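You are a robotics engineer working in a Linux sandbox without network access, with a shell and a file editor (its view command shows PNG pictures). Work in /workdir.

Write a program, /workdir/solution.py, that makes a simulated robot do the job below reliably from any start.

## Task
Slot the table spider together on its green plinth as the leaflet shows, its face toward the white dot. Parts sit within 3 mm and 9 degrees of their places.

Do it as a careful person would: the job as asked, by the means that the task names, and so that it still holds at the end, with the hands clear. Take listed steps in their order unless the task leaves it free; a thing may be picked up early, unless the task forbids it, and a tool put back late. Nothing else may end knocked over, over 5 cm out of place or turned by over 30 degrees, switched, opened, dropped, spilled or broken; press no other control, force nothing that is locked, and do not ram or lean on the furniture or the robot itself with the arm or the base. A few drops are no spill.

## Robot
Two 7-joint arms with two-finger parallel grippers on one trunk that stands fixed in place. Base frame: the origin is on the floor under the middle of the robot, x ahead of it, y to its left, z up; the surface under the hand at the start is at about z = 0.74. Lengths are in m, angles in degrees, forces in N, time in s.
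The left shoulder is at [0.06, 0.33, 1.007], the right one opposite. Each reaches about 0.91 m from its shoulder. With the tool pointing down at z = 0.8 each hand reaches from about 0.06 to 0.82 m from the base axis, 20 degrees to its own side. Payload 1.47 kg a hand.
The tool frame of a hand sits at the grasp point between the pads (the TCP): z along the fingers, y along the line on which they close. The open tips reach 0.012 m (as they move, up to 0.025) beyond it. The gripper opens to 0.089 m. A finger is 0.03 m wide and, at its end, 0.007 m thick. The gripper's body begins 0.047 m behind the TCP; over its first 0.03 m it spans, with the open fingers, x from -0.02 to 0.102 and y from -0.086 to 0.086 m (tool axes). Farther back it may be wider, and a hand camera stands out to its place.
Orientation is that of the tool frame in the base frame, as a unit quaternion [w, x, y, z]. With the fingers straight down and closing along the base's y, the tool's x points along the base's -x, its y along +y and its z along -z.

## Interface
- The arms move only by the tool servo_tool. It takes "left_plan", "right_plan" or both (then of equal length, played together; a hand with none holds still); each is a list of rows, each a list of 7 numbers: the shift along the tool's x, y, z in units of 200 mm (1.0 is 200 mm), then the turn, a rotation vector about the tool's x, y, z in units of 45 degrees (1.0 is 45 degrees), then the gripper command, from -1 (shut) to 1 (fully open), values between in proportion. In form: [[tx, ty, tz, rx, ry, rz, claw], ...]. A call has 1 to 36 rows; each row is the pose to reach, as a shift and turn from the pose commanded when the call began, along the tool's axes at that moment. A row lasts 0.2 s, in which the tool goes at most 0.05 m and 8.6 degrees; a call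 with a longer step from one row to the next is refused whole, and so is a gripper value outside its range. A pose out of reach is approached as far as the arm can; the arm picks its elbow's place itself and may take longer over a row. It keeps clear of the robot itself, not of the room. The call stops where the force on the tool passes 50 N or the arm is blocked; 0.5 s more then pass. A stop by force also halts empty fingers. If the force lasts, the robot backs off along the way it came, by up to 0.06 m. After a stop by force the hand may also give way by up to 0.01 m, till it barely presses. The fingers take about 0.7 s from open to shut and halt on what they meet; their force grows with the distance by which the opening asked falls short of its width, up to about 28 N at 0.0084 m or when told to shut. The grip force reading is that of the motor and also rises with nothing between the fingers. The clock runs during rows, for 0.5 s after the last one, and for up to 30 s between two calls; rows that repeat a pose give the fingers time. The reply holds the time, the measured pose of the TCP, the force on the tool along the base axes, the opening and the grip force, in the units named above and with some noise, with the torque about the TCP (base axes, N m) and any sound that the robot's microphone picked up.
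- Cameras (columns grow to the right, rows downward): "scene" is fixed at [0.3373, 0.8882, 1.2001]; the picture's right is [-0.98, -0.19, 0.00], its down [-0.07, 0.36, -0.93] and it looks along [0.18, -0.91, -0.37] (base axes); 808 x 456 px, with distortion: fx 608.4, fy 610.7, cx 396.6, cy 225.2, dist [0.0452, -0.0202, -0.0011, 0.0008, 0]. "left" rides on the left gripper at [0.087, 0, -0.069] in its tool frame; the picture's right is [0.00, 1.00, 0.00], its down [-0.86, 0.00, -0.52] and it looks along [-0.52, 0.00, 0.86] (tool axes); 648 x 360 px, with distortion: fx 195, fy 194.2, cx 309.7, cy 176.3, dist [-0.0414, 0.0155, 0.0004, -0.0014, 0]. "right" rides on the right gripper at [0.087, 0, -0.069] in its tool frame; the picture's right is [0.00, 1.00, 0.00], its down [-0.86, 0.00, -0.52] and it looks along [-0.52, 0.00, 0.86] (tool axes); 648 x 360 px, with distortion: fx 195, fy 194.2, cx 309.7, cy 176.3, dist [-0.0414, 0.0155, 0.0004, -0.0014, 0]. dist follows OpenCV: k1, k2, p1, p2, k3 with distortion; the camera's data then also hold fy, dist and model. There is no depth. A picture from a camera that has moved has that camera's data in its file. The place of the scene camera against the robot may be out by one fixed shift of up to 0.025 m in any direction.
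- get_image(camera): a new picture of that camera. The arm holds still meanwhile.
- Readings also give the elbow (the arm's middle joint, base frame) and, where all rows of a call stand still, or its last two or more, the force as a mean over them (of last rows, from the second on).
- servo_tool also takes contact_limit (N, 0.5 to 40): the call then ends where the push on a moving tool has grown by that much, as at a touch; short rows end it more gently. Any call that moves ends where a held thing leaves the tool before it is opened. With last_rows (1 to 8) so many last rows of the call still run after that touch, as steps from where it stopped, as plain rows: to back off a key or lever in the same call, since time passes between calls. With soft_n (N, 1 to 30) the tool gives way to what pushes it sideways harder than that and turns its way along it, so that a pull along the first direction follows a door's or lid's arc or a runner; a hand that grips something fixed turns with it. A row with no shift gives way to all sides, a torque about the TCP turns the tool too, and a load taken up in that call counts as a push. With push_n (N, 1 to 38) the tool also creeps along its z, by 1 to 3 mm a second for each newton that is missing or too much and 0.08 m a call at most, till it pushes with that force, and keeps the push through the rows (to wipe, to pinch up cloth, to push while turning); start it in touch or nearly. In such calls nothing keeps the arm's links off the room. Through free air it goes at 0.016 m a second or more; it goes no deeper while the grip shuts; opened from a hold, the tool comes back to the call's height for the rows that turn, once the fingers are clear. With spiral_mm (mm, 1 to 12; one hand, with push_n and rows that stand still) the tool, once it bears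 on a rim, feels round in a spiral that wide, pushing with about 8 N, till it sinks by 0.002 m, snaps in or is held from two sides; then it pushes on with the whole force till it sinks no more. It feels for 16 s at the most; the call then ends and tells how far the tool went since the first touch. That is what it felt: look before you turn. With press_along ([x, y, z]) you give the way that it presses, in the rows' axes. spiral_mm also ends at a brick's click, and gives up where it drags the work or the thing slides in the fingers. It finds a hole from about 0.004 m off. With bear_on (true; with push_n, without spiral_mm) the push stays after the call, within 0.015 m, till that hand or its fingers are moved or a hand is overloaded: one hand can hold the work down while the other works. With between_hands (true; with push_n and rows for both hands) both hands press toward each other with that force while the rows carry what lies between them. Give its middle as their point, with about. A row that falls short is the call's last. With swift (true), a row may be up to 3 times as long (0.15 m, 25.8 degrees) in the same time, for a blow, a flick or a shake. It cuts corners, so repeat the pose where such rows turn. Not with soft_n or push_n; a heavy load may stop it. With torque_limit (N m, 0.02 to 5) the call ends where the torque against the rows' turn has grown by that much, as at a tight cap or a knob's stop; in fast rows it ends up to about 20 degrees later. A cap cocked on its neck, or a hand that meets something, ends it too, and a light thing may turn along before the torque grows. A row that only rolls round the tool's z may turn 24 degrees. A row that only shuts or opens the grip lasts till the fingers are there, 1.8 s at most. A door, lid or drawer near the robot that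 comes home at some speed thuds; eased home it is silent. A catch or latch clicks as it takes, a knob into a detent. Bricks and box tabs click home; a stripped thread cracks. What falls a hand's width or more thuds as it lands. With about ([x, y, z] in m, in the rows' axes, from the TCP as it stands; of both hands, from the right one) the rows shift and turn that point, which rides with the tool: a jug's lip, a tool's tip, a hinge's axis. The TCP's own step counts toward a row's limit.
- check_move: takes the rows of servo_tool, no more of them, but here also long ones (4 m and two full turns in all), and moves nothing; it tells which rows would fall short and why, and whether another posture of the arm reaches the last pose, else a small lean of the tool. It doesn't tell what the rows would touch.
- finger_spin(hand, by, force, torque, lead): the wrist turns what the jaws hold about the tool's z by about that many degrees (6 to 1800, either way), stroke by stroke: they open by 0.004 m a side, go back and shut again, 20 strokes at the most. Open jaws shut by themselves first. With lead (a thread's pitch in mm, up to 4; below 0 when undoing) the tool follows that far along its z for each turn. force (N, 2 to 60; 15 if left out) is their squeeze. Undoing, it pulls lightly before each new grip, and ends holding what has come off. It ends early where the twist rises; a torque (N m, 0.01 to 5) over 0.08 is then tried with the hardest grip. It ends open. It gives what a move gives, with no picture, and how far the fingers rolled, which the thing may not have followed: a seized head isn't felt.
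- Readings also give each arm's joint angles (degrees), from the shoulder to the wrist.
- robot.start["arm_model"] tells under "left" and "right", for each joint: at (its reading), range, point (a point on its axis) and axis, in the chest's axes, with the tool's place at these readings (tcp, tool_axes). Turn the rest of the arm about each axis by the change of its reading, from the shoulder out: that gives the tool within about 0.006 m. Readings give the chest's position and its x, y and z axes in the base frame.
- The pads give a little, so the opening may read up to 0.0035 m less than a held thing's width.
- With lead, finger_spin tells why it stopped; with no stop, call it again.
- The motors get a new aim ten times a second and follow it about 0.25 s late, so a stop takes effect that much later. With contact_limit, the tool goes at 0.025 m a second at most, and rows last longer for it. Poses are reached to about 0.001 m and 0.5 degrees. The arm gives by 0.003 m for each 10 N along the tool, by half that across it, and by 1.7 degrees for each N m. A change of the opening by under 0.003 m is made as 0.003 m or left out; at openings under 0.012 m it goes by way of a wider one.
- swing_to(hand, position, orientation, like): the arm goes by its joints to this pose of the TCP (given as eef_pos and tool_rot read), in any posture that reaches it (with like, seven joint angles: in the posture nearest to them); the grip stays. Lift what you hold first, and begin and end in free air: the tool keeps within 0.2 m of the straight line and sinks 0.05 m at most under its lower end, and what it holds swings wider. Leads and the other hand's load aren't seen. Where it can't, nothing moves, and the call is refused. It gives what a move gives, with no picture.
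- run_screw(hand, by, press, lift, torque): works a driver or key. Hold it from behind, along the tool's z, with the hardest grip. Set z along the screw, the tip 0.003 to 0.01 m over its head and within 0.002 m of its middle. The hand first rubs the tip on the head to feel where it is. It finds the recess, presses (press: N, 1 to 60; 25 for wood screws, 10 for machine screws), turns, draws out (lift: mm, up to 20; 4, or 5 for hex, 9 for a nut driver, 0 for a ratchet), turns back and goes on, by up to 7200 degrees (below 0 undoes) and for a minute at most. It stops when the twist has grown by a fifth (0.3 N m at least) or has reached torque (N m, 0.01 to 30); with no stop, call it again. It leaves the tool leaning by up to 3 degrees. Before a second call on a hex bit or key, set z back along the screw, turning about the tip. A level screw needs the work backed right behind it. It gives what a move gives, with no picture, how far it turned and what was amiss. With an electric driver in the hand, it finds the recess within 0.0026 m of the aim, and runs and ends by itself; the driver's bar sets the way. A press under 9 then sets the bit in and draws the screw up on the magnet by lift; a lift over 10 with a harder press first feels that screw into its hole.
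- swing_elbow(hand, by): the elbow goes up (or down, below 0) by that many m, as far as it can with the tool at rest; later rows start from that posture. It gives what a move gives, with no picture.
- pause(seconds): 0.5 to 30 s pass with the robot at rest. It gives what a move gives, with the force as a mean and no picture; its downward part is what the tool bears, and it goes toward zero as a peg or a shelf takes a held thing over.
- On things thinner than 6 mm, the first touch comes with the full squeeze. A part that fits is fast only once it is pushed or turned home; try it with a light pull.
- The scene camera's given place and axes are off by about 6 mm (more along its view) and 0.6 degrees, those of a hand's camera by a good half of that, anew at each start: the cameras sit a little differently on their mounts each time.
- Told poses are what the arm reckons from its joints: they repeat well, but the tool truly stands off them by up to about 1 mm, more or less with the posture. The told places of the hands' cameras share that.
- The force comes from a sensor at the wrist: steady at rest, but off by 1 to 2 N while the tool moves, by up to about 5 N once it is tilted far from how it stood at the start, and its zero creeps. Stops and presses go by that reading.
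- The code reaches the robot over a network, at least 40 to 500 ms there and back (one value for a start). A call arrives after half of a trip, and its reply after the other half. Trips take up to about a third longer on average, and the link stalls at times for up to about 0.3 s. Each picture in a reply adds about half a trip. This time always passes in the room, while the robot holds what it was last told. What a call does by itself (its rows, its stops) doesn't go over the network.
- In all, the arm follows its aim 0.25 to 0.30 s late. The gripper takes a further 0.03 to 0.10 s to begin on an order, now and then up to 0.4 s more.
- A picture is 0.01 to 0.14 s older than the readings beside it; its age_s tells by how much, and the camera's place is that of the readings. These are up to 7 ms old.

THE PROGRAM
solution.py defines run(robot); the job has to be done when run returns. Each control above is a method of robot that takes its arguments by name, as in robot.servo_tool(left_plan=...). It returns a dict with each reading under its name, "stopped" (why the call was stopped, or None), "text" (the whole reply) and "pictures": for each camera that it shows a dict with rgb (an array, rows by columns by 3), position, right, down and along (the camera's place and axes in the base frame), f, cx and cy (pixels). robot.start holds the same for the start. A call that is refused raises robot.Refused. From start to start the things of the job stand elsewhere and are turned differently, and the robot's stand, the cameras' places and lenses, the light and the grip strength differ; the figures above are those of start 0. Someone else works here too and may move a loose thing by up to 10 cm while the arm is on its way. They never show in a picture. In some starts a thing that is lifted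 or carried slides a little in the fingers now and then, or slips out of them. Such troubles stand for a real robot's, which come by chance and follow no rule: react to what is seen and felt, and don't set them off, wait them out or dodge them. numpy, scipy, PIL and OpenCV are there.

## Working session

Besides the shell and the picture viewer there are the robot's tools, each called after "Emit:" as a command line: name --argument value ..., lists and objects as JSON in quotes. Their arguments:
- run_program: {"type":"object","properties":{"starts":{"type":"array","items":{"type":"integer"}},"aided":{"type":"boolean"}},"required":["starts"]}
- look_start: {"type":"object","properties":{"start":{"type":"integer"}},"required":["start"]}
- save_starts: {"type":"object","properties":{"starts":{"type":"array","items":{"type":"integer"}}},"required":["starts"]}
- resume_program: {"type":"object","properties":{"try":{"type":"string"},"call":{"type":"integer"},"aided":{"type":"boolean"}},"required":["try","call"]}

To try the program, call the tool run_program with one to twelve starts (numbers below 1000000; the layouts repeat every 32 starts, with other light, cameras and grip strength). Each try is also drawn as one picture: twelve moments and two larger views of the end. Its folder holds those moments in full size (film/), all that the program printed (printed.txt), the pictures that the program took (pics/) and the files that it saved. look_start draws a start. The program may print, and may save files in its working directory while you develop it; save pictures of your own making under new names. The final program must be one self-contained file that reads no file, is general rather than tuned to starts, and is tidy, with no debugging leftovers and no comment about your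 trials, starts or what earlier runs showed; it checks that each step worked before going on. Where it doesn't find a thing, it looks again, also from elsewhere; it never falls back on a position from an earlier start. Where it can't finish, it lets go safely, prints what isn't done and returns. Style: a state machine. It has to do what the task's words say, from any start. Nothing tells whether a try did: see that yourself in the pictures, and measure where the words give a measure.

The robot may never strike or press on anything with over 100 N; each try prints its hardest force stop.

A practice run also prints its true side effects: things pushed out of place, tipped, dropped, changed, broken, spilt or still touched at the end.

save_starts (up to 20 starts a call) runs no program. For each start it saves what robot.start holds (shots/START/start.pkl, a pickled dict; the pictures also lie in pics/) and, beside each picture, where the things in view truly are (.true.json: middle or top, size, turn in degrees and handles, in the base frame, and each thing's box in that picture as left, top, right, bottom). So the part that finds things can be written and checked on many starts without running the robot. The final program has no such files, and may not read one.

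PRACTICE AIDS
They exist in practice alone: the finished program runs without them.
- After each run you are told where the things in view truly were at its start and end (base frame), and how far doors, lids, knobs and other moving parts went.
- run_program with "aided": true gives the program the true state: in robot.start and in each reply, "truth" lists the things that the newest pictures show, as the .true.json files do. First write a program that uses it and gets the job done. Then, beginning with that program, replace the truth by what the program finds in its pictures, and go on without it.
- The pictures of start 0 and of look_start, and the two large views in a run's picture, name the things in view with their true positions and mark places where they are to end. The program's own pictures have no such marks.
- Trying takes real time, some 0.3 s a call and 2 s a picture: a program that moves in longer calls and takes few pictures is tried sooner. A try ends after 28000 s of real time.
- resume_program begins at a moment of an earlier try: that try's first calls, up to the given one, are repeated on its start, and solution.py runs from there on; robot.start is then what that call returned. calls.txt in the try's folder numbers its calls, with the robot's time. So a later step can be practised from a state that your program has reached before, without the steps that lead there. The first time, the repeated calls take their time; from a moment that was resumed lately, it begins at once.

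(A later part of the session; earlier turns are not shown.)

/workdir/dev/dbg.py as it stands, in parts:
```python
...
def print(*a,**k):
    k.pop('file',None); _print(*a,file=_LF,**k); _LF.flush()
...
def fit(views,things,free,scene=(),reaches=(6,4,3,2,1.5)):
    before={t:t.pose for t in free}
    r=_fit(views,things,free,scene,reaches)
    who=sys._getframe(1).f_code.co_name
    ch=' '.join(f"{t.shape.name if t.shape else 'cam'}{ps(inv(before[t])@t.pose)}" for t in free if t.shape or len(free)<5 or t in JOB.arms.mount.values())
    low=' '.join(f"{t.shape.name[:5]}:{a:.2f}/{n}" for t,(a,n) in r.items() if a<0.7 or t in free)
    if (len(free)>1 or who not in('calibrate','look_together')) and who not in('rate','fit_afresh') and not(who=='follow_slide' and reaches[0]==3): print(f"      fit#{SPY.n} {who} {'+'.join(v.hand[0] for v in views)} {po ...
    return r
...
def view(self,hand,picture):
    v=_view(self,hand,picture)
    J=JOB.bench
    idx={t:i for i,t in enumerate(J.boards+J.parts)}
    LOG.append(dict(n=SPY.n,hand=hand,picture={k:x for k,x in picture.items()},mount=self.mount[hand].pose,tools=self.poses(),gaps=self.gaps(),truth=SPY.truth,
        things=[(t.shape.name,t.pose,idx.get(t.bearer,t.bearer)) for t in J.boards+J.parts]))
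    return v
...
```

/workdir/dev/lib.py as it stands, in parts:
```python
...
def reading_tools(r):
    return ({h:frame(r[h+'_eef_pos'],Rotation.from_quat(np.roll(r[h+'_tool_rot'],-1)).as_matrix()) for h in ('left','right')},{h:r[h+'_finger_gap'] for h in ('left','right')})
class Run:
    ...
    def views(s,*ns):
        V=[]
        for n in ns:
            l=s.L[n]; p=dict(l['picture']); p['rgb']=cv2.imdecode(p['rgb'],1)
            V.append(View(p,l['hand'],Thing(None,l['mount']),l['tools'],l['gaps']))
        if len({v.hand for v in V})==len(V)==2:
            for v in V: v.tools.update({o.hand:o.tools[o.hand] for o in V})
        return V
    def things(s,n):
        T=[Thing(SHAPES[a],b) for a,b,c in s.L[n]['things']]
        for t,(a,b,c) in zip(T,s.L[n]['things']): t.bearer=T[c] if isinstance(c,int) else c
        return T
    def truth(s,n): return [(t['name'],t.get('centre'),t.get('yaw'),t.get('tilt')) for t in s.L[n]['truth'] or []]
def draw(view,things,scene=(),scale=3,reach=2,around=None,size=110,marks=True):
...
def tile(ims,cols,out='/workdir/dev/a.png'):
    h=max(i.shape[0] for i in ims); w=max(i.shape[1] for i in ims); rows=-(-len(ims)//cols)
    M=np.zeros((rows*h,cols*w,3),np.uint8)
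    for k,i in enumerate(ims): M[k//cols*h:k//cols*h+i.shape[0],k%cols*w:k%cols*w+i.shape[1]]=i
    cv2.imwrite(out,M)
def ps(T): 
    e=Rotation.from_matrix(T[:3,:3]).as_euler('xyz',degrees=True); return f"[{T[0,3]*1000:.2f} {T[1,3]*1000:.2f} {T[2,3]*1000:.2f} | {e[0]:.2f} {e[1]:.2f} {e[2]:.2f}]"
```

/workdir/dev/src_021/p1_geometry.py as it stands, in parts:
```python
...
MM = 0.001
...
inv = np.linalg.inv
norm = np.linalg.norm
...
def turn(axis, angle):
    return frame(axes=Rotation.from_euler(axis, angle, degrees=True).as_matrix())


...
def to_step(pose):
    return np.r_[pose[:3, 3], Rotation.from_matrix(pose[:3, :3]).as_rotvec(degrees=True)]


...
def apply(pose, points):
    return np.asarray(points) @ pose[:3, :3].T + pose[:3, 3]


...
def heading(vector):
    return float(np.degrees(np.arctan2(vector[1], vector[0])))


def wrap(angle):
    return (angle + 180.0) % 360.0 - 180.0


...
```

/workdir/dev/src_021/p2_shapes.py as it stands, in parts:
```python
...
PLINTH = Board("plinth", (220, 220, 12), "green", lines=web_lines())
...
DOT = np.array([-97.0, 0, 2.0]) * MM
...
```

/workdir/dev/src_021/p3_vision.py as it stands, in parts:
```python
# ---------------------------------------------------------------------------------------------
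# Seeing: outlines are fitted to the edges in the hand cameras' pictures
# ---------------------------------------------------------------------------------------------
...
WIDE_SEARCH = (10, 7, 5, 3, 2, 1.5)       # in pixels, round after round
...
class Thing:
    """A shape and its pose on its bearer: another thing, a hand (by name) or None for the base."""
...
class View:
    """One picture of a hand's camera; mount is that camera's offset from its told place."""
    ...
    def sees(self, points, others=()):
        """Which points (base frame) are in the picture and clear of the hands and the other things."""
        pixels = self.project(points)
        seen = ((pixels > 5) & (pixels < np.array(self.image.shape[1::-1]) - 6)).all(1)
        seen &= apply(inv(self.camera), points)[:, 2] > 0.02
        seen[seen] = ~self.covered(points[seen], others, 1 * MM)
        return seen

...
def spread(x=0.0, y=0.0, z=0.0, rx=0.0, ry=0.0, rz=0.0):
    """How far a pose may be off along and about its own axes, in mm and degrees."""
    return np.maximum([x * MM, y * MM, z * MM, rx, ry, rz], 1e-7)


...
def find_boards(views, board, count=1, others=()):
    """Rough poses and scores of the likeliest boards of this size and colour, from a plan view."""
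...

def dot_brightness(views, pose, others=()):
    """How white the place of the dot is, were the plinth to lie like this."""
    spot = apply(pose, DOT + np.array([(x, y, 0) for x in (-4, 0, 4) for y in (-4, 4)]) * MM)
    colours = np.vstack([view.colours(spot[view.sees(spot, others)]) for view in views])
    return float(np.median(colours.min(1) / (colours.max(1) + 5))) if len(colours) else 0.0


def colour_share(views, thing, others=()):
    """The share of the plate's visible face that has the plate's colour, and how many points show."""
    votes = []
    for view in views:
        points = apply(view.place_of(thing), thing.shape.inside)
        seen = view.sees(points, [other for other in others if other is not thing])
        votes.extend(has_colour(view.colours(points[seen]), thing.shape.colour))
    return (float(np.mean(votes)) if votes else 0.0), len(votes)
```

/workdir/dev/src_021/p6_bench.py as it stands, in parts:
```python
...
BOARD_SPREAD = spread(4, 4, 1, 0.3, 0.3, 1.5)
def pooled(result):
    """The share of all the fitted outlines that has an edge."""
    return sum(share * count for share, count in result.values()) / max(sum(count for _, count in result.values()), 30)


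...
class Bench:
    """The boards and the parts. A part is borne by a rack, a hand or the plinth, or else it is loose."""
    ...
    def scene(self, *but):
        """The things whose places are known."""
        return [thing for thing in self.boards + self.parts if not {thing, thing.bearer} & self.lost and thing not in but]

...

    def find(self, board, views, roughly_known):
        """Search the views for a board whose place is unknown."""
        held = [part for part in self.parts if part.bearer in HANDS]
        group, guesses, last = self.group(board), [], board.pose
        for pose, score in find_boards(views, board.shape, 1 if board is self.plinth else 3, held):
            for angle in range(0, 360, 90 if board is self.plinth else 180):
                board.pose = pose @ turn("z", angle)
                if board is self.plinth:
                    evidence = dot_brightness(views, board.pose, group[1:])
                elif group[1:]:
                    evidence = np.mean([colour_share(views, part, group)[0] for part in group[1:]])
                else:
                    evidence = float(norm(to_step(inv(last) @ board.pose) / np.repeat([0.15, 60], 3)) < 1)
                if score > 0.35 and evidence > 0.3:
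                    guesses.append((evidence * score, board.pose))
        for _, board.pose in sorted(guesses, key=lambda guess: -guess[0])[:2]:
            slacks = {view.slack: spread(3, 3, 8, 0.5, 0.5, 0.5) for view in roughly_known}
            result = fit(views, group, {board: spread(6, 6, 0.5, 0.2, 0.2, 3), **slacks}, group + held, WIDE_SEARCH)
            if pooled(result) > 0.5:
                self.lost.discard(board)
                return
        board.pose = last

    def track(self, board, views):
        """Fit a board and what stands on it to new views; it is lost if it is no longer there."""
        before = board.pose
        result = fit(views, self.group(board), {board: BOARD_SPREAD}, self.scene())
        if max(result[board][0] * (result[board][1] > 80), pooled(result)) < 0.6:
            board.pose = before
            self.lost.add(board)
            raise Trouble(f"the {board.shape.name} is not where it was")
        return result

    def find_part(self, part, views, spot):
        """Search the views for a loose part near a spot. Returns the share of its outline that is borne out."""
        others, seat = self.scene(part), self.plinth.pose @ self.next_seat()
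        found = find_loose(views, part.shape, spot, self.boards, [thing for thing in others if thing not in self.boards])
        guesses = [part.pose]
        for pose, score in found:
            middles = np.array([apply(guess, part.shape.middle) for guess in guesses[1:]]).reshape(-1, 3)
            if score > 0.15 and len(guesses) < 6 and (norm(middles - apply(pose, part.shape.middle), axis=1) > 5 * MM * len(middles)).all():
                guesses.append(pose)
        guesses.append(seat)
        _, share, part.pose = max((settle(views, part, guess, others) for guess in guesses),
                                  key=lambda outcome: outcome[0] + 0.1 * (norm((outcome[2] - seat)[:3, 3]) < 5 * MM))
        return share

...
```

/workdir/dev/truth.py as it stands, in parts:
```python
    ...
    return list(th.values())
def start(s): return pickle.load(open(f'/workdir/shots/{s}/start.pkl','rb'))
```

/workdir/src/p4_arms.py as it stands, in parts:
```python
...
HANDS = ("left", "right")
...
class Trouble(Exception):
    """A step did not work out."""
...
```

Emit:
run_program --starts '[15,2]' --aided true

```text
start 15: the program ran to its end; ended at 195 s after 131 calls; force stops 0; side effects: tsp spine is still touched; picture: runs/022_start15/film.png
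truly, at the start (base frame, m): web plinth middle [0.694, -0.015, 0.747], turned -88.0 degrees; spider spine middle [0.779, -0.277, 0.78], turned -88.0 degrees; spider face middle [0.604, -0.287, 0.771], turned -88.0 degrees; short leg pair middle [0.562, 0.308, 0.786], turned -88.0 degrees; long leg pair middle [0.699, 0.272, 0.799], turned -88.0 degrees; long leg pair middle [0.779, 0.275, 0.799], turned -88.0 degrees; short leg pair middle [0.63, 0.23, 0.786], turned -88.0 degrees; small body disc middle [0.607, -0.367, 0.765], turned -88.0 degrees; medium body disc middle [0.601, -0.202, 0.773], turned -88.0 degrees; large body disc middle [0.684, -0.274, 0.78], turned -88.0 degrees; medium body disc middle [0.687, -0.369, 0.773], turned -88.0 degrees; small body disc middle [0.681, -0.19, 0.765], turned -88.0 degrees; white flat plug middle [0.79, -0.734, 0.745], turned -180.0 degrees; red lead middle [0.81, -0.589, 0.742]
truly, at the end (base frame, m): web plinth middle [0.694, -0.016, 0.747], turned -89.0 degrees; spider spine middle [0.693, -0.024, 0.791], turned -179.0 degrees; spider face middle [0.592, -0.287, 0.771], turned -88.0 degrees; short leg pair middle [0.562, 0.308, 0.786], turned -88.0 degrees; long leg pair middle [0.699, 0.272, 0.799], turned -88.0 degrees; long leg pair middle [0.779, 0.275, 0.799], turned -88.0 degrees; short leg pair middle [0.63, 0.23, 0.786], turned -88.0 degrees; small body disc middle [0.595, -0.367, 0.765], turned -88.0 degrees; medium body disc middle [0.589, -0.202, 0.773], turned -88.0 degrees; large body disc middle [0.672, -0.275, 0.78], turned -88.0 degrees; small body disc middle [0.669, -0.189, 0.765], turned -88.0 degrees; disc rack middle [0.692, -0.279, 0.746], turned -88.0 degrees; leg rack middle [0.679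, 0.272, 0.746], turned -88.0 degrees; spider leaflet middle [1.077, -0.051, 0.873], turned -83.0 degrees; figure rack middle [0.88, -0.04, 0.486], turned -90.0 degrees
TROUBLES 0 seated 0

start 2: the program ran to its end; ended at 185 s after 138 calls; force stops 0; side effects: tsp spine is still touched; picture: runs/022_start2/film.png
truly, at the start (base frame, m): web plinth middle [0.577, 0.023, 0.747], turned -95.0 degrees; spider spine middle [0.638, -0.257, 0.78], turned -92.0 degrees; spider face middle [0.463, -0.256, 0.771], turned -92.0 degrees; short leg pair middle [0.426, 0.327, 0.786], turned -87.0 degrees; long leg pair middle [0.563, 0.295, 0.799], turned -87.0 degrees; long leg pair middle [0.643, 0.3, 0.799], turned -87.0 degrees; short leg pair middle [0.495, 0.251, 0.786], turned -87.0 degrees; small body disc middle [0.461, -0.336, 0.765], turned -92.0 degrees; medium body disc middle [0.466, -0.171, 0.773], turned -92.0 degrees; large body disc middle [0.543, -0.249, 0.78], turned -92.0 degrees; medium body disc middle [0.54, -0.344, 0.773], turned -92.0 degrees; small body disc middle [0.546, -0.164, 0.765], turned -92.0 degrees; disc rack middle [0.563, -0.255, 0.746], turned -92.0 degrees; leg rack middle [0.543, 0.294, 0.746], turned -87.0 degrees
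truly, at the end (base frame, m): web plinth middle [0.574, 0.007, 0.747], turned -95.0 degrees; spider spine middle [0.574, -0.001, 0.79], turned -5.0 degrees; spider face middle [0.463, -0.256, 0.771], turned -92.0 degrees; short leg pair middle [0.426, 0.327, 0.786], turned -87.0 degrees; long leg pair middle [0.563, 0.295, 0.799], turned -87.0 degrees; long leg pair middle [0.643, 0.3, 0.799], turned -87.0 degrees; short leg pair middle [0.495, 0.251, 0.786], turned -87.0 degrees; small body disc middle [0.46, -0.336, 0.765], turned -92.0 degrees; medium body disc middle [0.466, -0.171, 0.773], turned -92.0 degrees; large body disc middle [0.543, -0.249, 0.78], turned -92.0 degrees; medium body disc middle [0.54, -0.344, 0.773], turned -92.0 degrees; small body disc middle [0.546, -0.164, 0.765], turned -92.0 degrees; leg rack middle [0.543, 0.294, 0.746], turned -87.0 degrees; disc rack middle [0.563, -0.255, 0.746], turned -92.0 degrees; spider leaflet middle [0.881, -0.112, 0.873], turned -104.0 degrees; purple baby t-shirt middle [0.843, 0.321, 0.776], its own corners (two of the hem, then the upper outer ends) [[0.807, 0.376, 0.746], [0.822, 0.337, 0.746], [0.793, 0.242, 0.749], [0.936, 0.357, 0.745]], the middle of its top edge [0.888, 0.241, 0.753], 25% lying open
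TROUBLES 0 seated 0
```

```bash
cd /workdir; for r in 022_start15 022_start2; do echo == $r; grep -E "@|TRIAL|^[a-z_]+: |^stand|Trace|Error" runs/$r/log.txt | sed -E 's/ +/ /g' | cut -c1-130; done
```

```text
== 022_start15
stand_spine n=54 t=100.7 spine 
 @ 55 [-0. -2.1 8.2] [-15. 0.2 -0.4] F [-0.61 -0.49 0.5 ]
 @ 56 [0. 1.2 8.1] [-15.4 0.2 -0.3] F [-0.53 -1.09 2.1 ]
 @ 57 [-0.1 3. 7.6] [ 0.1 0.1 -0.4] F [ 1.3 -0.04 4.3 ]
 @ 58 [-0.7 3.1 7.6] [ 0.2 0.3 -0.4] F [0.6 0.08 1.6 ]
 @ 59 [ 0.2 1.3 19.5] [ 0.1 0.3 -0.4] F [-0.01 -0.3 -0.1 ]
TRIAL (0, 0, 0) the spine stopped 7 mm over its seat
stand_spine n=65 t=115.1 spine 
 @ 66 [-0.2 -2.1 8.4] [-15. -0.1 0.3] F [-0.61 -0.28 0.2 ]
 @ 67 [0.3 1.7 8.2] [-15.2 -0.2 0.3] F [-0.83 -1.28 2.1 ]
 @ 68 [-0.2 3.2 7.9] [ 0. -0. -0.] F [-1.42 -0.87 3.5 ]
 @ 69 [-0.3 3.5 8. ] [ 0.2 -0. 0.1] F [ 0.5 -0.02 2. ]
 @ 70 [ 0.3 1.6 19.5] [ 0.1 -0. 0.1] F [-0.51 -0.39 -0.1 ]
TRIAL (0, 0, 0) the spine stopped 7 mm over its seat
stand_spine n=77 t=130.8 spine 
 @ 78 [ 0.6 -0.9 8.2] [-15.3 -0.3 0.1] F [-0.7 -0.08 0.4 ]
 @ 79 [0.9 3.2 7.9] [-15.5 -0.1 0.2] F [ 0.08 -1. 2.5 ]
 @ 80 [0.6 4.1 7.5] [-0.2 -0.1 -0.2] F [-0.71 -0.48 2.5 ]
 @ 81 [0.4 4.2 7.6] [-0.1 -0.1 -0.2] F [0.31 0.19 1.4 ]
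 @ 82 [ 1. 0.7 19.2] [-0.2 -0.1 -0.2] F [ 0.08 -0.7 -0.4 ]
TRIAL (0.7, 1, 0) the spine stopped 7 mm over its seat
stand_spine n=95 t=148.8 spine 
 @ 96 [-0.7 -3.2 8.4] [-15.1 -0.1 -0.2] F [-0.6 0.11 0.3 ]
 @ 97 [0.3 0.3 8.2] [-15.5 -0.1 -0.2] F [-0.33 -1.39 1.9 ]
 @ 98 [0. 0.4 7.8] [-0.2 -0.4 -0.1] F [ 0.18 -1.01 3.5 ]
 @ 99 [-3. 0.1 6.6] [-0.3 0.2 -0.1] F [-0.59 -0.2 11.1 ]
 @ 100 [0.6 0.6 9.5] [-0.1 -0.3 -0.2] F [ 0.09 -0.3 -0. ]
 @ 101 [-2.4 -0.2 18. ] [-0.1 0.4 -0.2] F [ 0. -0. 0.2]
TRIAL (-0.7, -1, 0) the spine stopped 6 mm over its seat
stand_spine n=108 t=165.2 spine 
 @ 109 [-0.3 -1.9 8.2] [-15.2 -0.1 0.8] F [-0.7 0.02 0.2 ]
 @ 110 [0.5 0.9 8.1] [-15.6 -0.1 0.9] F [-0.63 -1.69 2.2 ]
 @ 111 [-0.6 3.1 7.8] [-0.1 0.1 0.7] F [-1.31 -0.67 3.7 ]
 @ 112 [-0.6 3.4 7.8] [0. 0. 0.7] F [0.41 0.19 1.9 ]
 @ 113 [ 1.5 0.6 19.4] [-0.2 0.1 0.8] F [-0.21 -0.3 0. ]
TRIAL (0, 0, 0.8) the spine stopped 7 mm over its seat
stand_spine n=120 t=180.3 spine 
 @ 121 [ 0.7 -2.9 8.5] [-14.9 -0.1 -0.8] F [-0.9 0.12 0.4 ]
 @ 122 [ 0.8 -0. 8.4] [-15.2 -0.1 -0.7] F [-0.94 -1.98 1.8 ]
 @ 123 [-0.6 2.4 8.2] [ 0. 0.2 -1.1] F [1.21 0.17 4.3 ]
 @ 124 [-1. 2.9 8. ] [ 0.1 0.4 -1.2] F [0.11 0.2 1.1 ]
 @ 125 [ 0.5 -0.9 19.4] [ 0. 0.4 -1.1] F [-0.2 0. 0. ]
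TRIAL (0.5, -0.7, -0.8) the spine stopped 8 mm over its seat
== 022_start2
stand_spine n=47 t=78.8 spine 
 @ 48 [0.1 1.9 7.6] [14.8 0.1 0.1] F [-0.21 0.08 0. ]
 @ 49 [-0.4 -0.8 6.9] [15.1 0.1 0.1] F [-0.27 1.99 1.6 ]
 @ 50 [ 0.2 -2.9 4.5] [ 0. -0. -0.2] F [-0.25 -0.62 -0.3 ]
 @ 51 [ 0. -1.2 -0.2] [ 0.1 -0. -0.2] F [-3.12 -2.16 5.91]
TRIAL (0, 0, 0) OK
 @ 52 [ 0.3 0.9 13.5] [-0.2 0.1 -0.1] F [-0.31 0.07 -0.3 ]
stand_spine n=61 t=95.0 spine 
 @ 62 [0.3 2.2 7.5] [14.9 0. 0.1] F [-0.3 -0.03 0. ]
 @ 63 [ 0. -0.8 6.9] [15.2 0. 0.1] F [-0.04 2.71 1.4 ]
 @ 64 [ 0.4 -2. 5. ] [-0.2 -0.1 -0.2] F [ 0.23 -1.49 0.2 ]
 @ 65 [-0.1 -1.8 0.1] [-0.1 -0. -0.2] F [-1.13 -0.8 1.4 ]
TRIAL (0, 0, 0) OK
 @ 66 [ 0.3 -0. 15.4] [-0.1 -0. -0.2] F [-0.42 0.16 -0.9 ]
stand_spine n=76 t=113.2 spine 
 @ 77 [1.3 0.6 7.4] [15.1 0.2 0. ] F [-0.62 0.24 0.2 ]
 @ 78 [ 0.9 -1.4 6.3] [15.4 0.1 0. ] F [-1.14 2.61 2.6 ]
 @ 79 [ 1.6 -3.9 3.8] [-0. -0.1 -0.2] F [-0.94 -0.69 -0.5 ]
 @ 80 [ 1.9 -2.8 0.2] [ 0. -0.2 -0.2] F [-3.09 -2.39 5.01]
TRIAL (0.7, 1, 0) OK
 @ 81 [ 1.1 0.4 12.6] [ 0.1 -0.2 -0.2] F [-0.07 -0.31 -0.3 ]
stand_spine n=91 t=131.4 spine 
 @ 92 [-0.2 2.2 8. ] [15.1 0. -0. ] F [-0.29 -0.13 -0.2 ]
 @ 93 [-0.9 -0.3 7.5] [15.4 0.1 -0. ] F [0.42 0.95 2.1 ]
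 @ 94 [-0.6 -1.9 4.4] [-0. -0.2 0.1] F [-0.54 -0.66 -0.7 ]
 @ 95 [-0.1 -0.8 0.1] [-0. -0.1 0.1] F [-1.79 -2.17 5.11]
TRIAL (-0.7, -1, 0) OK
 @ 96 [-0.2 1.4 13.2] [ 0.1 -0.1 0.1] F [-0.22 0.18 0.2 ]
stand_spine n=109 t=150.6 spine 
 @ 110 [0.7 1.2 7.4] [14.6 -0.3 0.7] F [ 0.03 -0.3 -0.1 ]
 @ 111 [-0.1 -1.9 6.7] [15. -0.1 0.5] F [-0.5 2.16 2. ]
 @ 112 [ 0.6 -3.5 4. ] [-0.5 -0.2 0.5] F [-0.88 -0.28 -0.6 ]
 @ 113 [ 0.7 -2.7 -0.2] [-0.4 -0.2 0.5] F [-2.14 -1.7 4.21]
TRIAL (0, 0, 0.8) OK
 @ 114 [ 0.7 0.3 12.4] [-0.2 -0.3 0.4] F [-0.11 0.09 -0.2 ]
stand_spine n=127 t=170.1 spine 
 @ 128 [0.8 1.8 7.6] [14.9 -0.3 -0.6] F [-0.06 -0.41 0. ]
 @ 129 [ 1.1 -0.6 7.1] [15.6 -0.2 -0.8] F [-1.1 2.31 1.6 ]
 @ 130 [ 1.6 -3. 7.2] [ 0.1 -0. -0.9] F [-1.29 -0.11 4.8 ]
 @ 131 [ 2.3 -2.9 6.7] [ 0.1 -0.2 -0.9] F [ 0.41 -0.06 0.7 ]
 @ 132 [ 0.2 1.2 18.1] [ 0.1 -0.2 -0.8] F [-0.58 -0.25 -0.5 ]
TRIAL (0.5, -0.7, -0.8) the spine stopped 7 mm over its seat
```

```bash
cd /workdir && cat > dev/t7.py <<'E'
exec(open('/workdir/dev/lib.py').read())
ims=[]
for k,n in (('22:15',54),('22:2',47)):
    R=Run(k); V=R.views(n-1,n); T=R.things(n); 
    held=[t for t in T if t.bearer in HANDS][0]
    print(ps(T[0].pose),[t for t in R.truth(n) if 'plinth' in t[0] or 'spine' in t[0]])
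    fit([V[1]],[T[0]],{V[1].slack:spread(2,2,2,.5,.5,.5)},T)
    for w in V: ims.append(draw(w,[held],T,scale=3,around=held,size=300,marks=False))
tile(ims,2)
E
python3 dev/t7.py
```

```text
[693.91 -15.25 751.92 | -0.06 -0.05 -178.53] [('web plinth', [0.694, -0.015, 0.747], -88.0, 0), ('spider spine', [0.693, -0.022, 0.791], -179.0, 15)]
[577.36 23.80 751.64 | 0.09 -0.07 -4.80] [('web plinth', [0.577, 0.023, 0.747], -95.0, 0), ('spider spine', [0.576, 0.015, 0.791], -5.0, 14)]
```

View /workdir/dev/a.png

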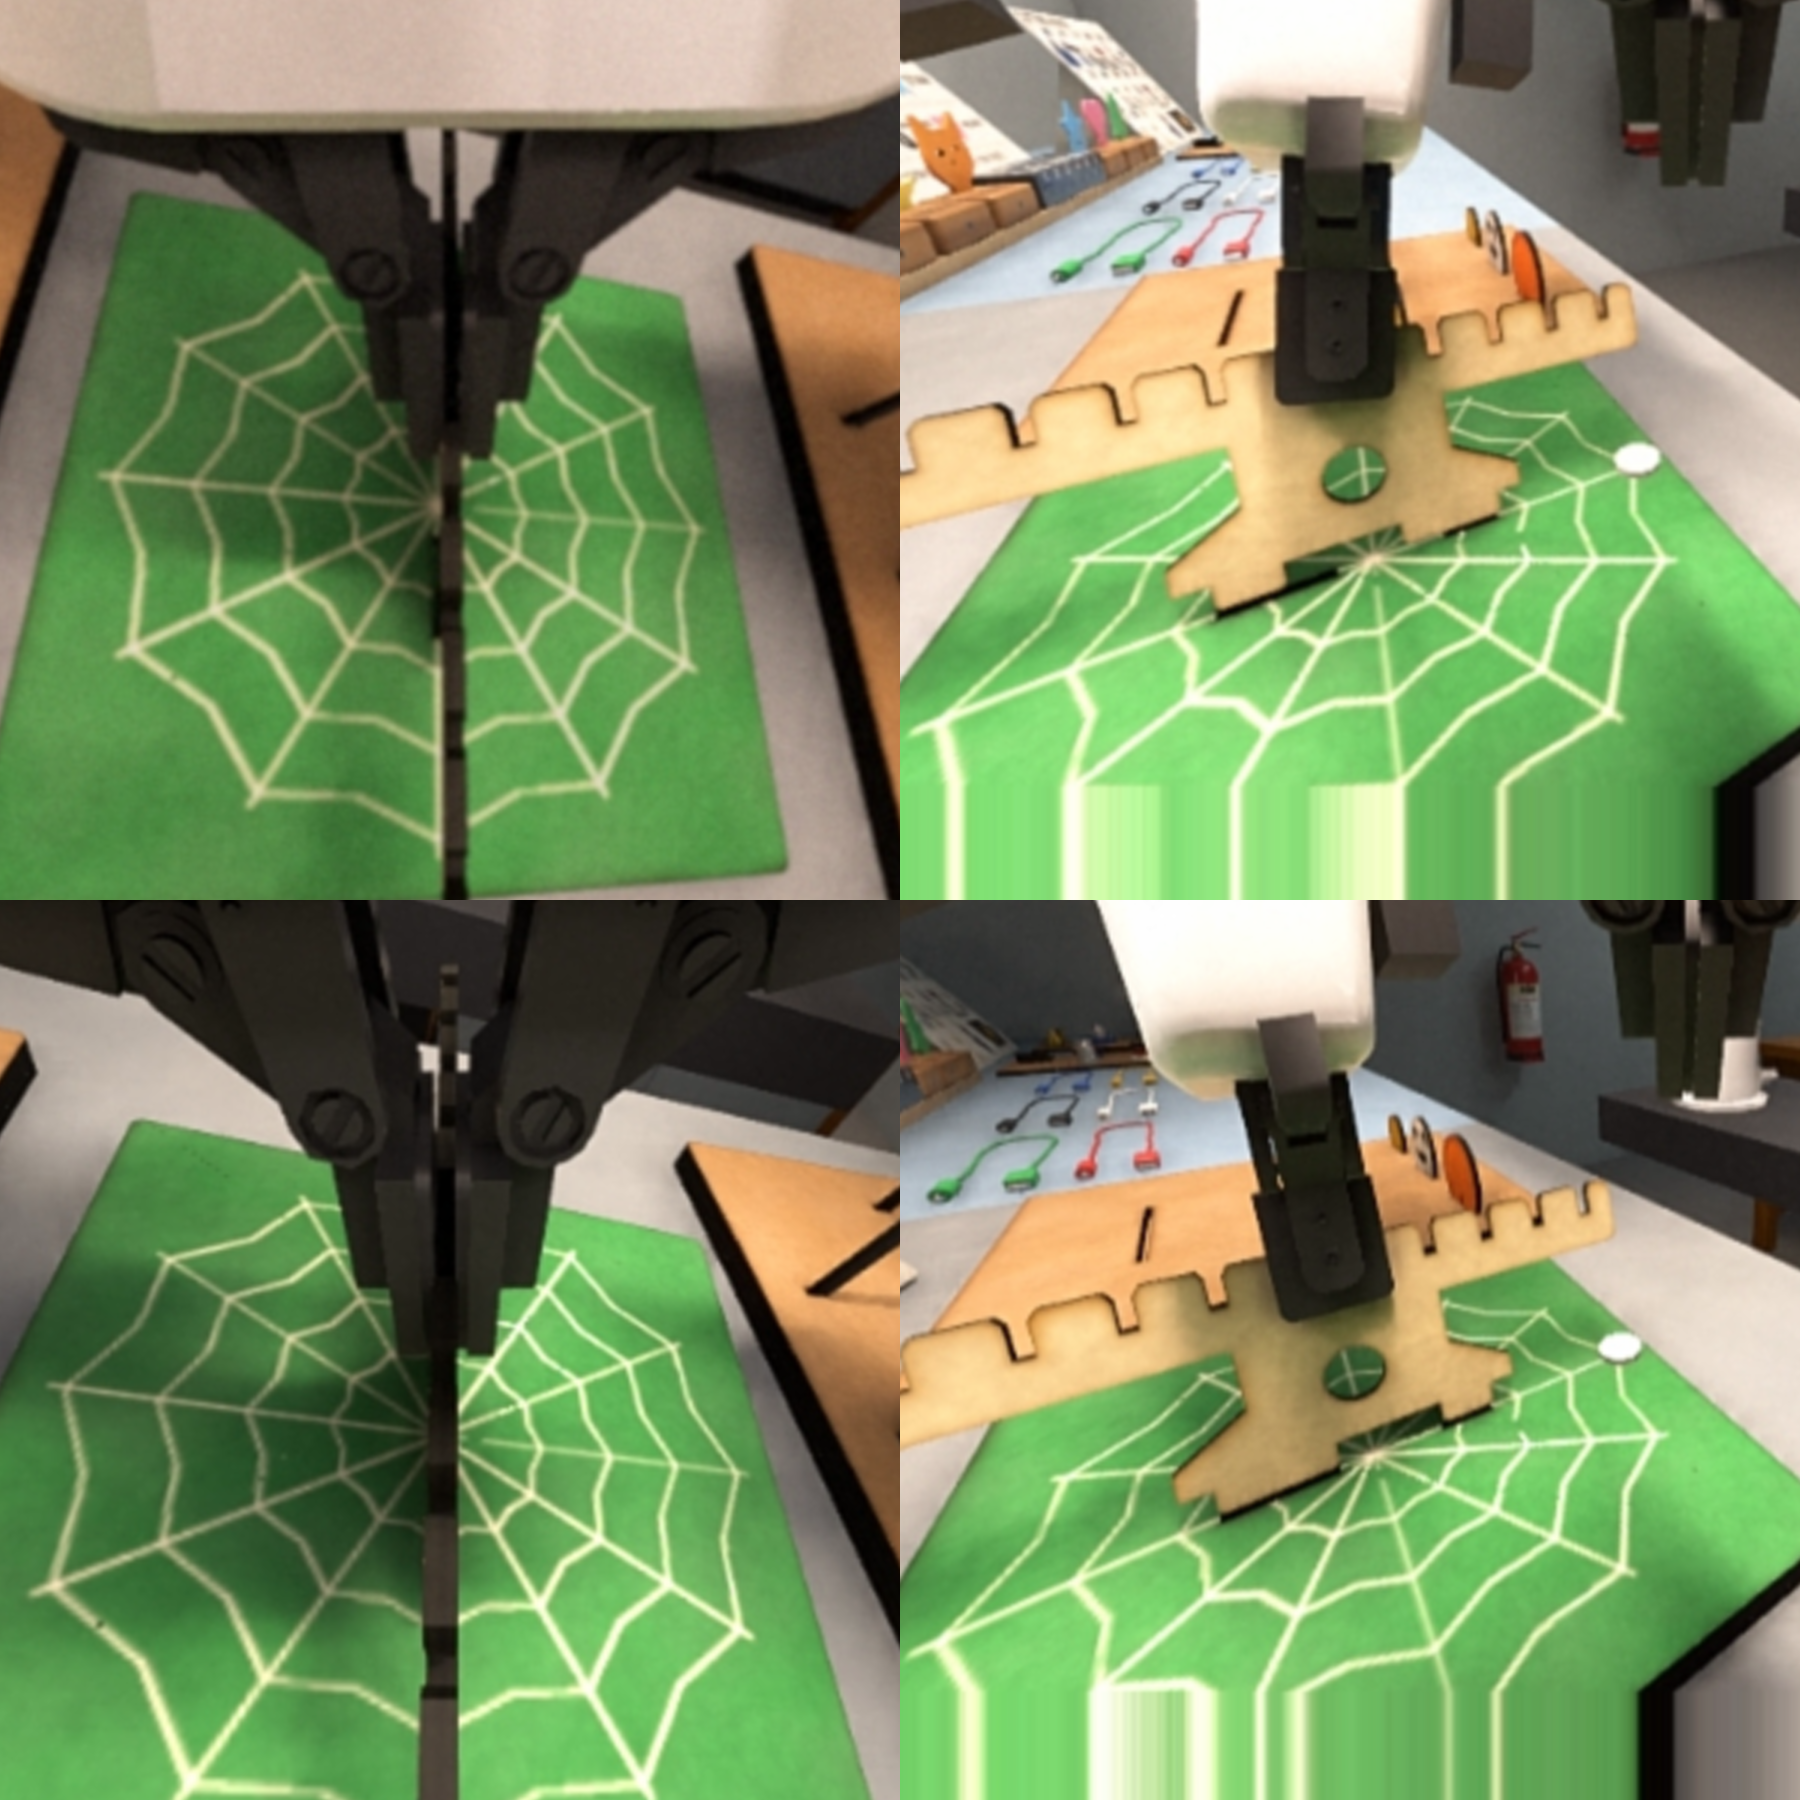

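```bash
cd /workdir && python3 - <<'E'
p='src/p3_vision.py'; s=open(p).read()
old=s[s.index('def dot_brightness('):s.index('def colour_share(')]
new='''def dot_contrast(views, pose, others=()):
    """By how much the place of the dot is whiter than what is round it, were the plinth to lie like this."""
    ring, whiteness = np.array([turn("z", angle)[:3, 0] for angle in range(15, 360, 30)]), []
    for radius in 3 * MM, 11 * MM:
        points = apply(pose, DOT + radius * ring)
        colours = np.vstack([view.colours(points[view.sees(points, others)]) for view in views])
        if len(colours) < 6:
            return 0.0
        whiteness.append(np.median(colours.min(1) / (colours.max(1) + 5)))
    return float(whiteness[0] - whiteness[1])


'''
open(p,'w').write(s.replace(old,new))
p='src/p6_bench.py'; s=open(p).read()
old=s[s.index('    def find(self'):s.index('    def find_part(')]
new='''    def find(self, board, views, roughly_known):
        """Search the views for a board whose place is unknown."""
        held = [part for part in self.parts if part.bearer in HANDS]
        group, guesses, last = self.group(board), [], board.pose
        free = {board: spread(6, 6, 0.5, 0.2, 0.2, 3), **{view.slack: spread(3, 3, 8, 0.5, 0.5, 0.5) for view in roughly_known}}
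        for pose, score in find_boards(views, board.shape, 1 if board is self.plinth else 3, held):
            if board is self.plinth:
                board.pose = pose
                fit(views, [board], free, held, WIDE_SEARCH)
                pose = board.pose
            for angle in range(0, 360, 90 if board is self.plinth else 180):
                board.pose = pose @ turn("z", angle)
                if board is self.plinth:
                    evidence = 2 * dot_contrast(views, board.pose, group[1:])
                elif group[1:]:
                    evidence = np.mean([colour_share(views, part, group)[0] for part in group[1:]])
                else:
                    evidence = float(norm(to_step(inv(last) @ board.pose) / np.repeat([0.15, 60], 3)) < 1)
                if score > 0.35 and evidence > 0.3:
                    guesses.append((evidence * score, board.pose))
        for _, board.pose in sorted(guesses, key=lambda guess: -guess[0])[:2]:
            if pooled(fit(views, group, free, group + held, WIDE_SEARCH)) > 0.5:
                self.lost.discard(board)
                return
        board.pose = last

    def track(self, board, views):
        """Fit a board and what stands on it to new views; it is lost if it is no longer there."""
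        before = board.pose
        result = fit(views, self.group(board), {board: BOARD_SPREAD}, self.scene())
        if max(result[board][0] * (result[board][1] > 80), pooled(result)) < 0.6:
            board.pose = before
            self.lost.add(board)
            raise Trouble(f"the {board.shape.name} is not where it was")
        return result

'''
open(p,'w').write(s.replace(old,new))
E
ls shots | wc -l; ls shots/3; python3 -c "
import json,glob
j=json.load(open(glob.glob('shots/3/*left*true.json')[0])); print(str(j)[:600])"
cat > dev/d1.py <<'E'
exec(open('/workdir/dev/lib.py').read())
import os,re
_dc=dot_contrast; EV=[]
def dot_contrast(*a):
    v=_dc(*a); EV.append(round(v,2)); return v
def test(name,views,truth):
    B=Bench(); EV.clear(); B.find(B.plinth,views,views)
    t=[x for x in truth if 'plinth' in x['name']]
    ok=B.plinth not in B.lost; err=wrap(heading(B.plinth.pose[:3,0])-t[0]['yaw']-90) if t else None
    print(name,sorted(EV,reverse=True),'found' if ok else 'NOT FOUND','' if err is None else f"{err:.0f}" ,end=' | ')
for d in sorted(glob.glob('shots/*'),key=lambda d:int(d.split('/')[1])):
    s=pickle.load(open(d+'/start.pkl','rb')); tools,gaps=reading_tools(s)
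    V=[View(s['pictures'][h],h,Thing(None,np.eye(4)),tools,gaps) for h in HANDS]
    tr=[]
    for f in glob.glob(d+'/**/*true.json',recursive=True):
        j=json.load(open(f)); tr+=j if isinstance(j,list) else j.get('things',[])
    test(d.split('/')[1],V,tr)
R=Run('22:15'); test('15',R.views(1,2),R.L[2]['truth'])
E
python3 dev/d1.py
```

```text
32
pics
start.pkl
0 [0.25, 0.09, 0.05, 0.0] found 0 | 1 [0.26, 0.07, 0.02, 0.02] found -0 | 2 [0.31, 0.08, 0.04, 0.02] found 0 | 3 [0.25, 0.02, 0.02, 0.02] found -0 | 4 [0.23, 0.03, 0.02, 0.01] found -0 | 5 [0.26, 0.03, 0.02, 0.0] found -0 | 6 [0.28, 0.03, 0.03, 0.01] found -1 | 7 [0.24, 0.08, 0.05, 0.01] found -0 | 8 [0.23, 0.09, 0.08, 0.02] found -0 | 9 [0.28, 0.06, 0.05, 0.01] found 0 | 10 [0.24, 0.06, 0.03, 0.02] found -0 | 11 [0.25, 0.03, 0.01, 0.0] found 0 | 12 [0.31, 0.05, 0.04, 0.01] found -1 | 13 [0.26, 0.02, 0.02, 0.02] found -0 | 14 [0.25, 0.05, 0.03, 0.03] found -0 | 15 [0.22, 0.04, 0.01, 0.0] found -1 | 16 [0.28, 0.03, 0.01, 0.01] found 0 | 17 [0.31, 0.04, 0.04, -0.01] found 0 | 18 [0.29, 0.04, 0.04, 0.03] found 0 | 19 [0.36, 0.07, 0.03, 0.02] found 0 | 20 [0.21, 0.1, 0.07, 0.02] found 1 | 21 [0.23, 0.01, 0.01, 0.01] found -0 | 22 [0.25, 0.05, 0.04, 0.0] found -0 | 23 [0.24, 0.03, 0.02, 0.01] found 0 | 24 [0.29, 0.08, 0.05, 0.01] found -0 | 25 [0.26, 0.05, 0.03, 0.02] found 0 | 26 [0.28, 0.1, 0.04, 0.01] found 0 | 27 [0.27, 0.1, 0.08, 0.02] found 0 | 28 [0.25, 0.05, 0.05, 0.01] found -1 | 29 [0.29, 0.06, 0.05, 0.02] found -0 | 30 [0.25, 0.06, 0.04, -0.0] found 0 | 31 [0.26, 0.05, 0.03, 0.01] found 0 | 15 [0.05, 0.03, 0.02, -0.03] NOT FOUND -2 | Traceback (most recent call last):
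  File "<string>", line 3, in <module>
    j=json.load(open(glob.glob('shots/3/*left*true.json')[0])); print(str(j)[:600])
                     ~~~~~~~~~~~~~~~~~~~~~~~~~~~~~~~~~~~~^^^
IndexError: list index out of range
```

```bash
cd /workdir && python3 - <<'E'
p='src/p3_vision.py'; s=open(p).read()
s=s.replace("whiteness.append(np.median(colours.min(1) / (colours.max(1) + 5)))","whiteness.append(np.log(np.median(colours.min(1)) + 10))")
open(p,'w').write(s)
p='src/p6_bench.py'; s=open(p).read()
s=s.replace("evidence = 2 * dot_contrast(views, board.pose, group[1:])","evidence = dot_contrast(views, board.pose, group[1:])")
open(p,'w').write(s)
E
cat >> dev/d1.py <<'E'
V=R.views(1,2); T=R.things(12)
tile([draw(v,[],T,scale=3,around=T[0],size=220,marks=False) for v in V],2)
E
python3 dev/d1.py
```

```text
0 [0.37, 0.2, 0.17, 0.03] found 0 | 1 [0.49, 0.25, 0.14, 0.07] found -0 | 2 [0.68, 0.18, 0.11, 0.1] found 0 | 3 [0.44, 0.15, 0.1, -0.02] found -0 | 4 [0.51, 0.14, 0.12, 0.03] found -0 | 5 [0.54, 0.14, 0.05, 0.0] found -0 | 6 [0.54, 0.18, 0.16, -0.05] found -1 | 7 [0.41, 0.12, 0.12, -0.02] found -0 | 8 [0.43, 0.25, 0.2, 0.09] found -0 | 9 [0.45, 0.22, 0.12, 0.06] found 0 | 10 [0.42, 0.19, 0.14, 0.07] found -0 | 11 [0.5, 0.13, 0.0, -0.04] found 0 | 12 [0.59, 0.19, 0.19, 0.1] found -1 | 13 [0.54, 0.11, 0.11, 0.02] found -0 | 14 [0.47, 0.15, 0.12, 0.07] found -0 | 15 [0.4, 0.17, 0.03, 0.01] found -1 | 16 [0.52, 0.17, 0.07, 0.02] found 0 | 17 [0.58, 0.2, 0.16, -0.01] found 0 | 18 [0.58, 0.22, 0.11, 0.02] found 0 | 19 [0.76, 0.16, 0.16, 0.11] found 0 | 20 [0.38, 0.22, 0.19, 0.06] found 1 | 21 [0.5, 0.14, -0.03, -0.91] found -0 | 22 [0.49, 0.19, 0.16, 0.0] found -0 | 23 [0.49, 0.14, 0.12, 0.05] found 0 | 24 [0.49, 0.15, 0.14, 0.05] found -0 | 25 [0.51, 0.17, 0.13, 0.0] found 0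 | 26 [0.44, 0.23, 0.16, 0.02] found 0 | 27 [0.45, 0.25, 0.23, 0.04] found 0 | 28 [0.58, 0.2, 0.19, 0.1] found -1 | 29 [0.69, 0.18, 0.14, 0.12] found -0 | 30 [0.39, 0.14, 0.12, -0.02] found 0 | 31 [0.56, 0.19, 0.16, 0.01] found 0 | 15 [0.17, 0.14, 0.1, -0.09] NOT FOUND -2 | Traceback (most recent call last):
  File "/workdir/dev/d1.py", line 19, in <module>
    V=R.views(1,2); T=R.things(12)
                      ~~~~~~~~^^^^
  File "<string>", line 19, in things
KeyError: 12
```

View /workdir/dev/a.png

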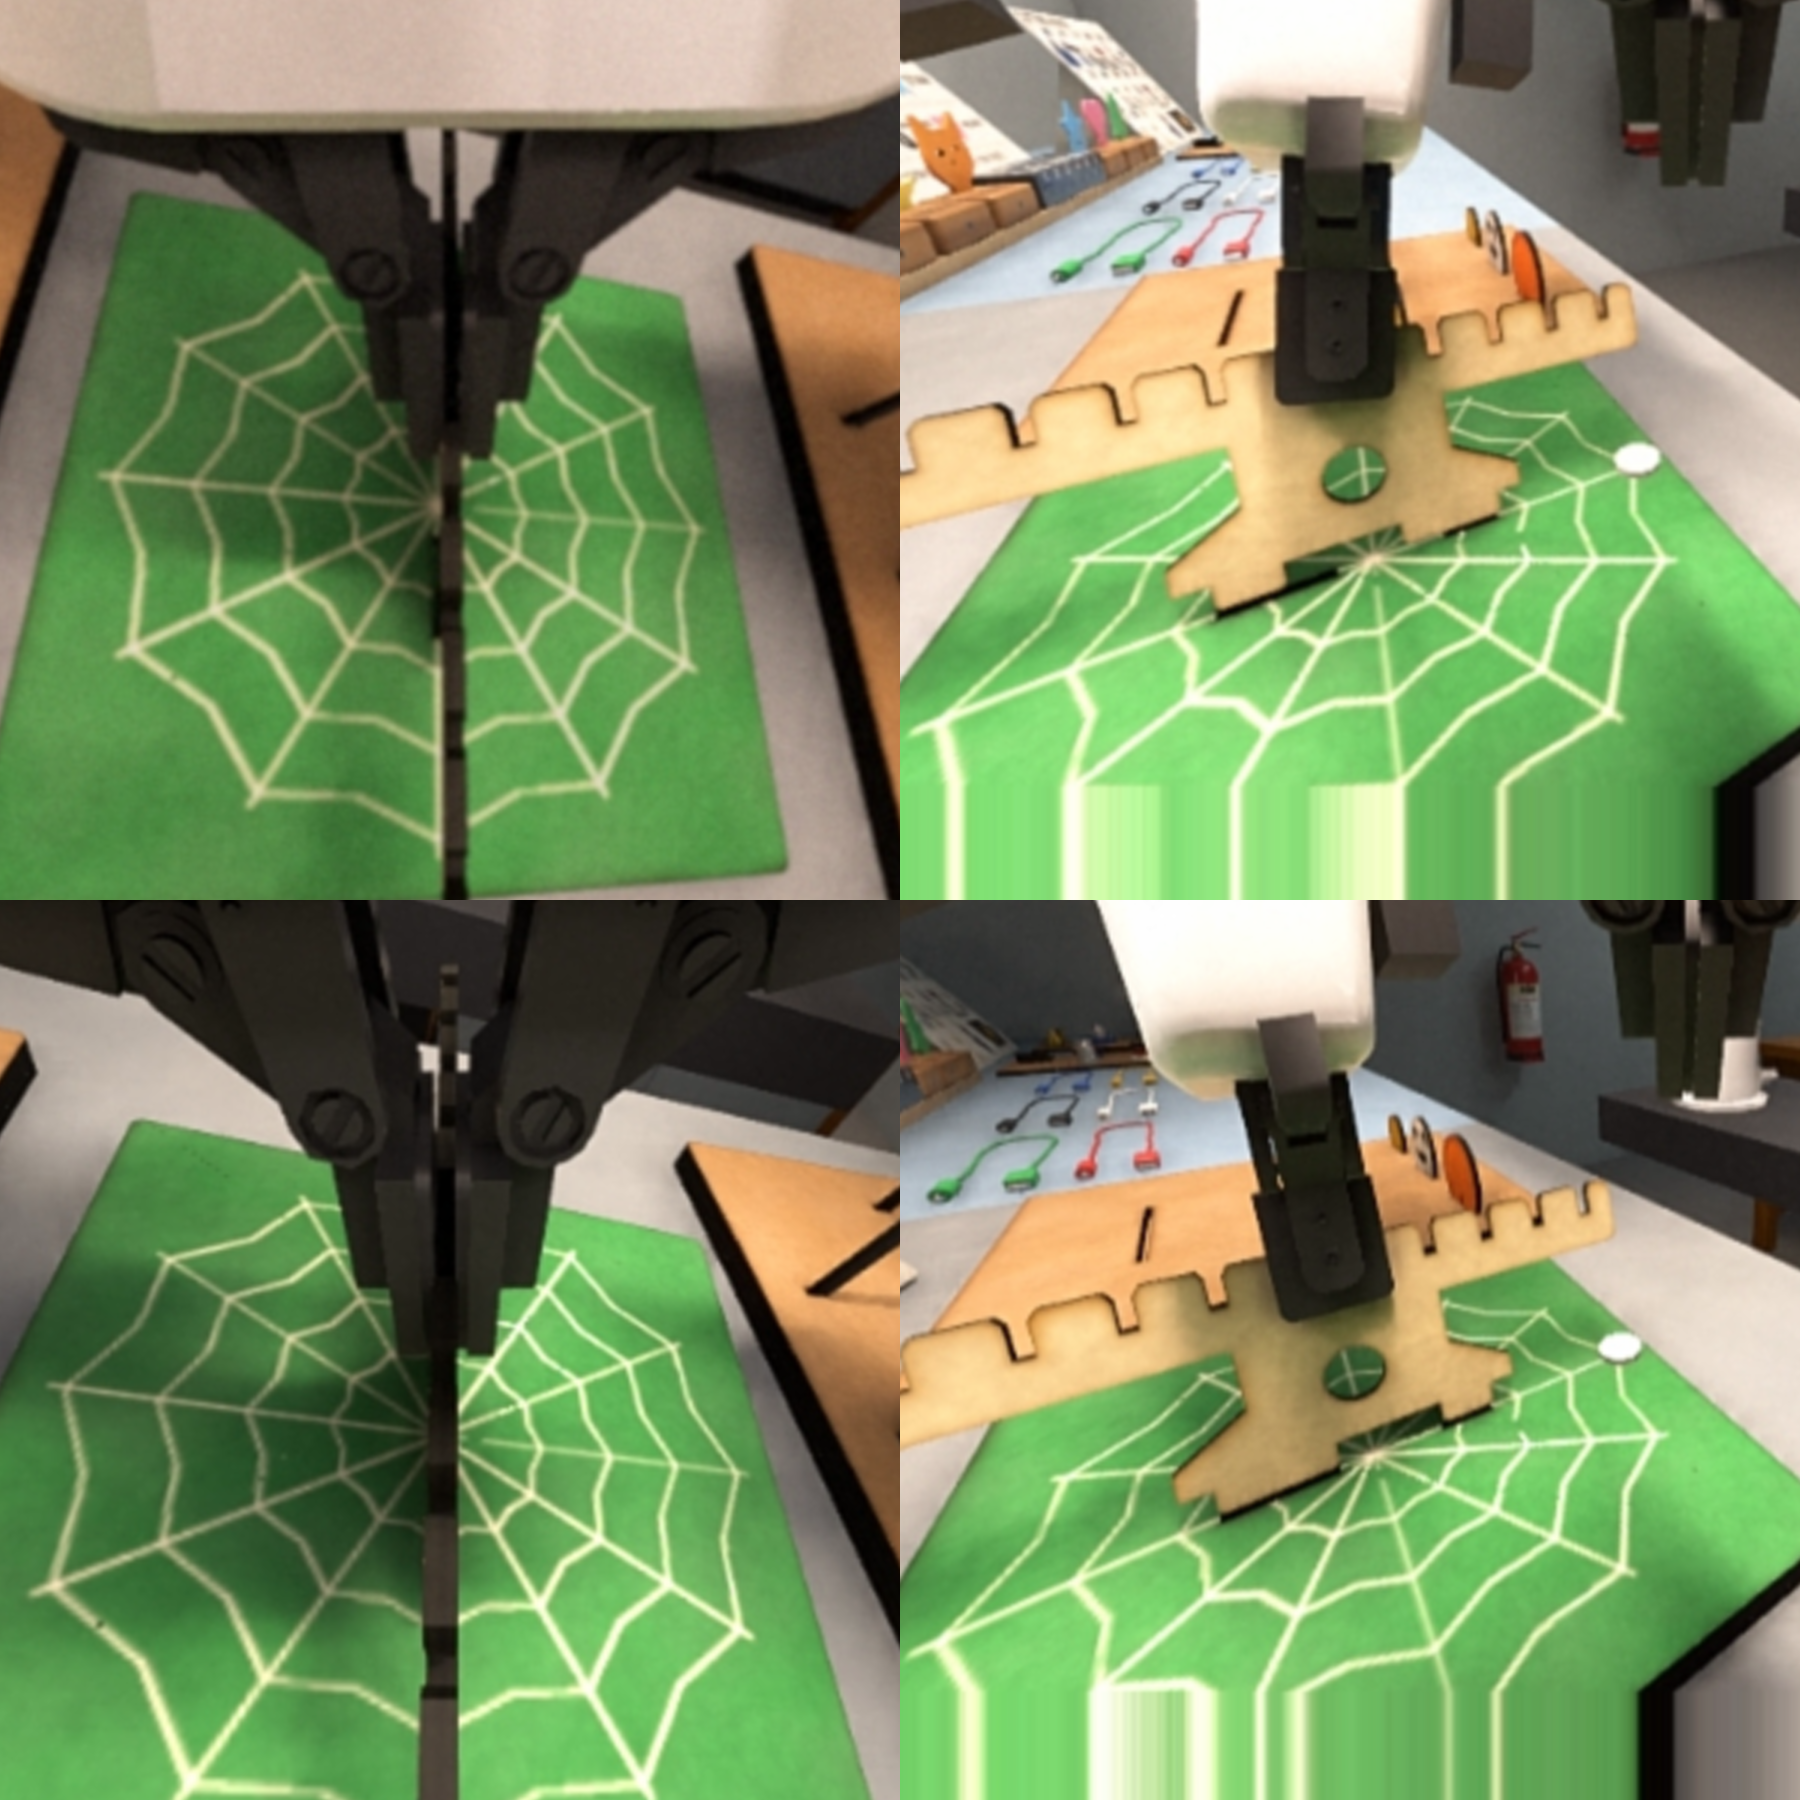

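```bash
cd /workdir && cat > dev/d2.py <<'E'
exec(open('/workdir/dev/lib.py').read())
R=Run('22:15'); V=R.views(1,2)
(pose,score),=find_boards(V,PLINTH); P=Thing(PLINTH,pose); print(ps(pose),score)
print(fit(V,[P],{P:spread(6,6,.5,.2,.2,3),**{v.slack:spread(3,3,8,.5,.5,.5) for v in V}},[],WIDE_SEARCH),ps(P.pose),[ps(v.slack.pose) for v in V])
tile([draw(v,[P],[P],scale=4,around=P,size=170) for v in V],2)
E
python3 dev/d2.py
```

```text
[688.00 -12.00 752.00 | 0.00 0.00 0.00] 0.6802114844322205
{Thing(shape=<__main__.Board object at 0x7f0f097e74d0>, pose=array([[ 0.9996, -0.0293,  0.0014,  0.6908],
       [ 0.0293,  0.9996,  0.0001, -0.0125],
       [-0.0014, -0.    ,  1.    ,  0.752 ],
       [ 0.    ,  0.    ,  0.    ,  1.    ]]), bearer=None): (0.650088809946714, 563)} [690.76 -12.48 752.01 | -0.00 0.08 1.68] ['[0.27 -0.52 2.17 | -0.06 0.10 0.07]', '[-0.17 -0.18 -3.37 | -0.26 0.18 0.08]']
```

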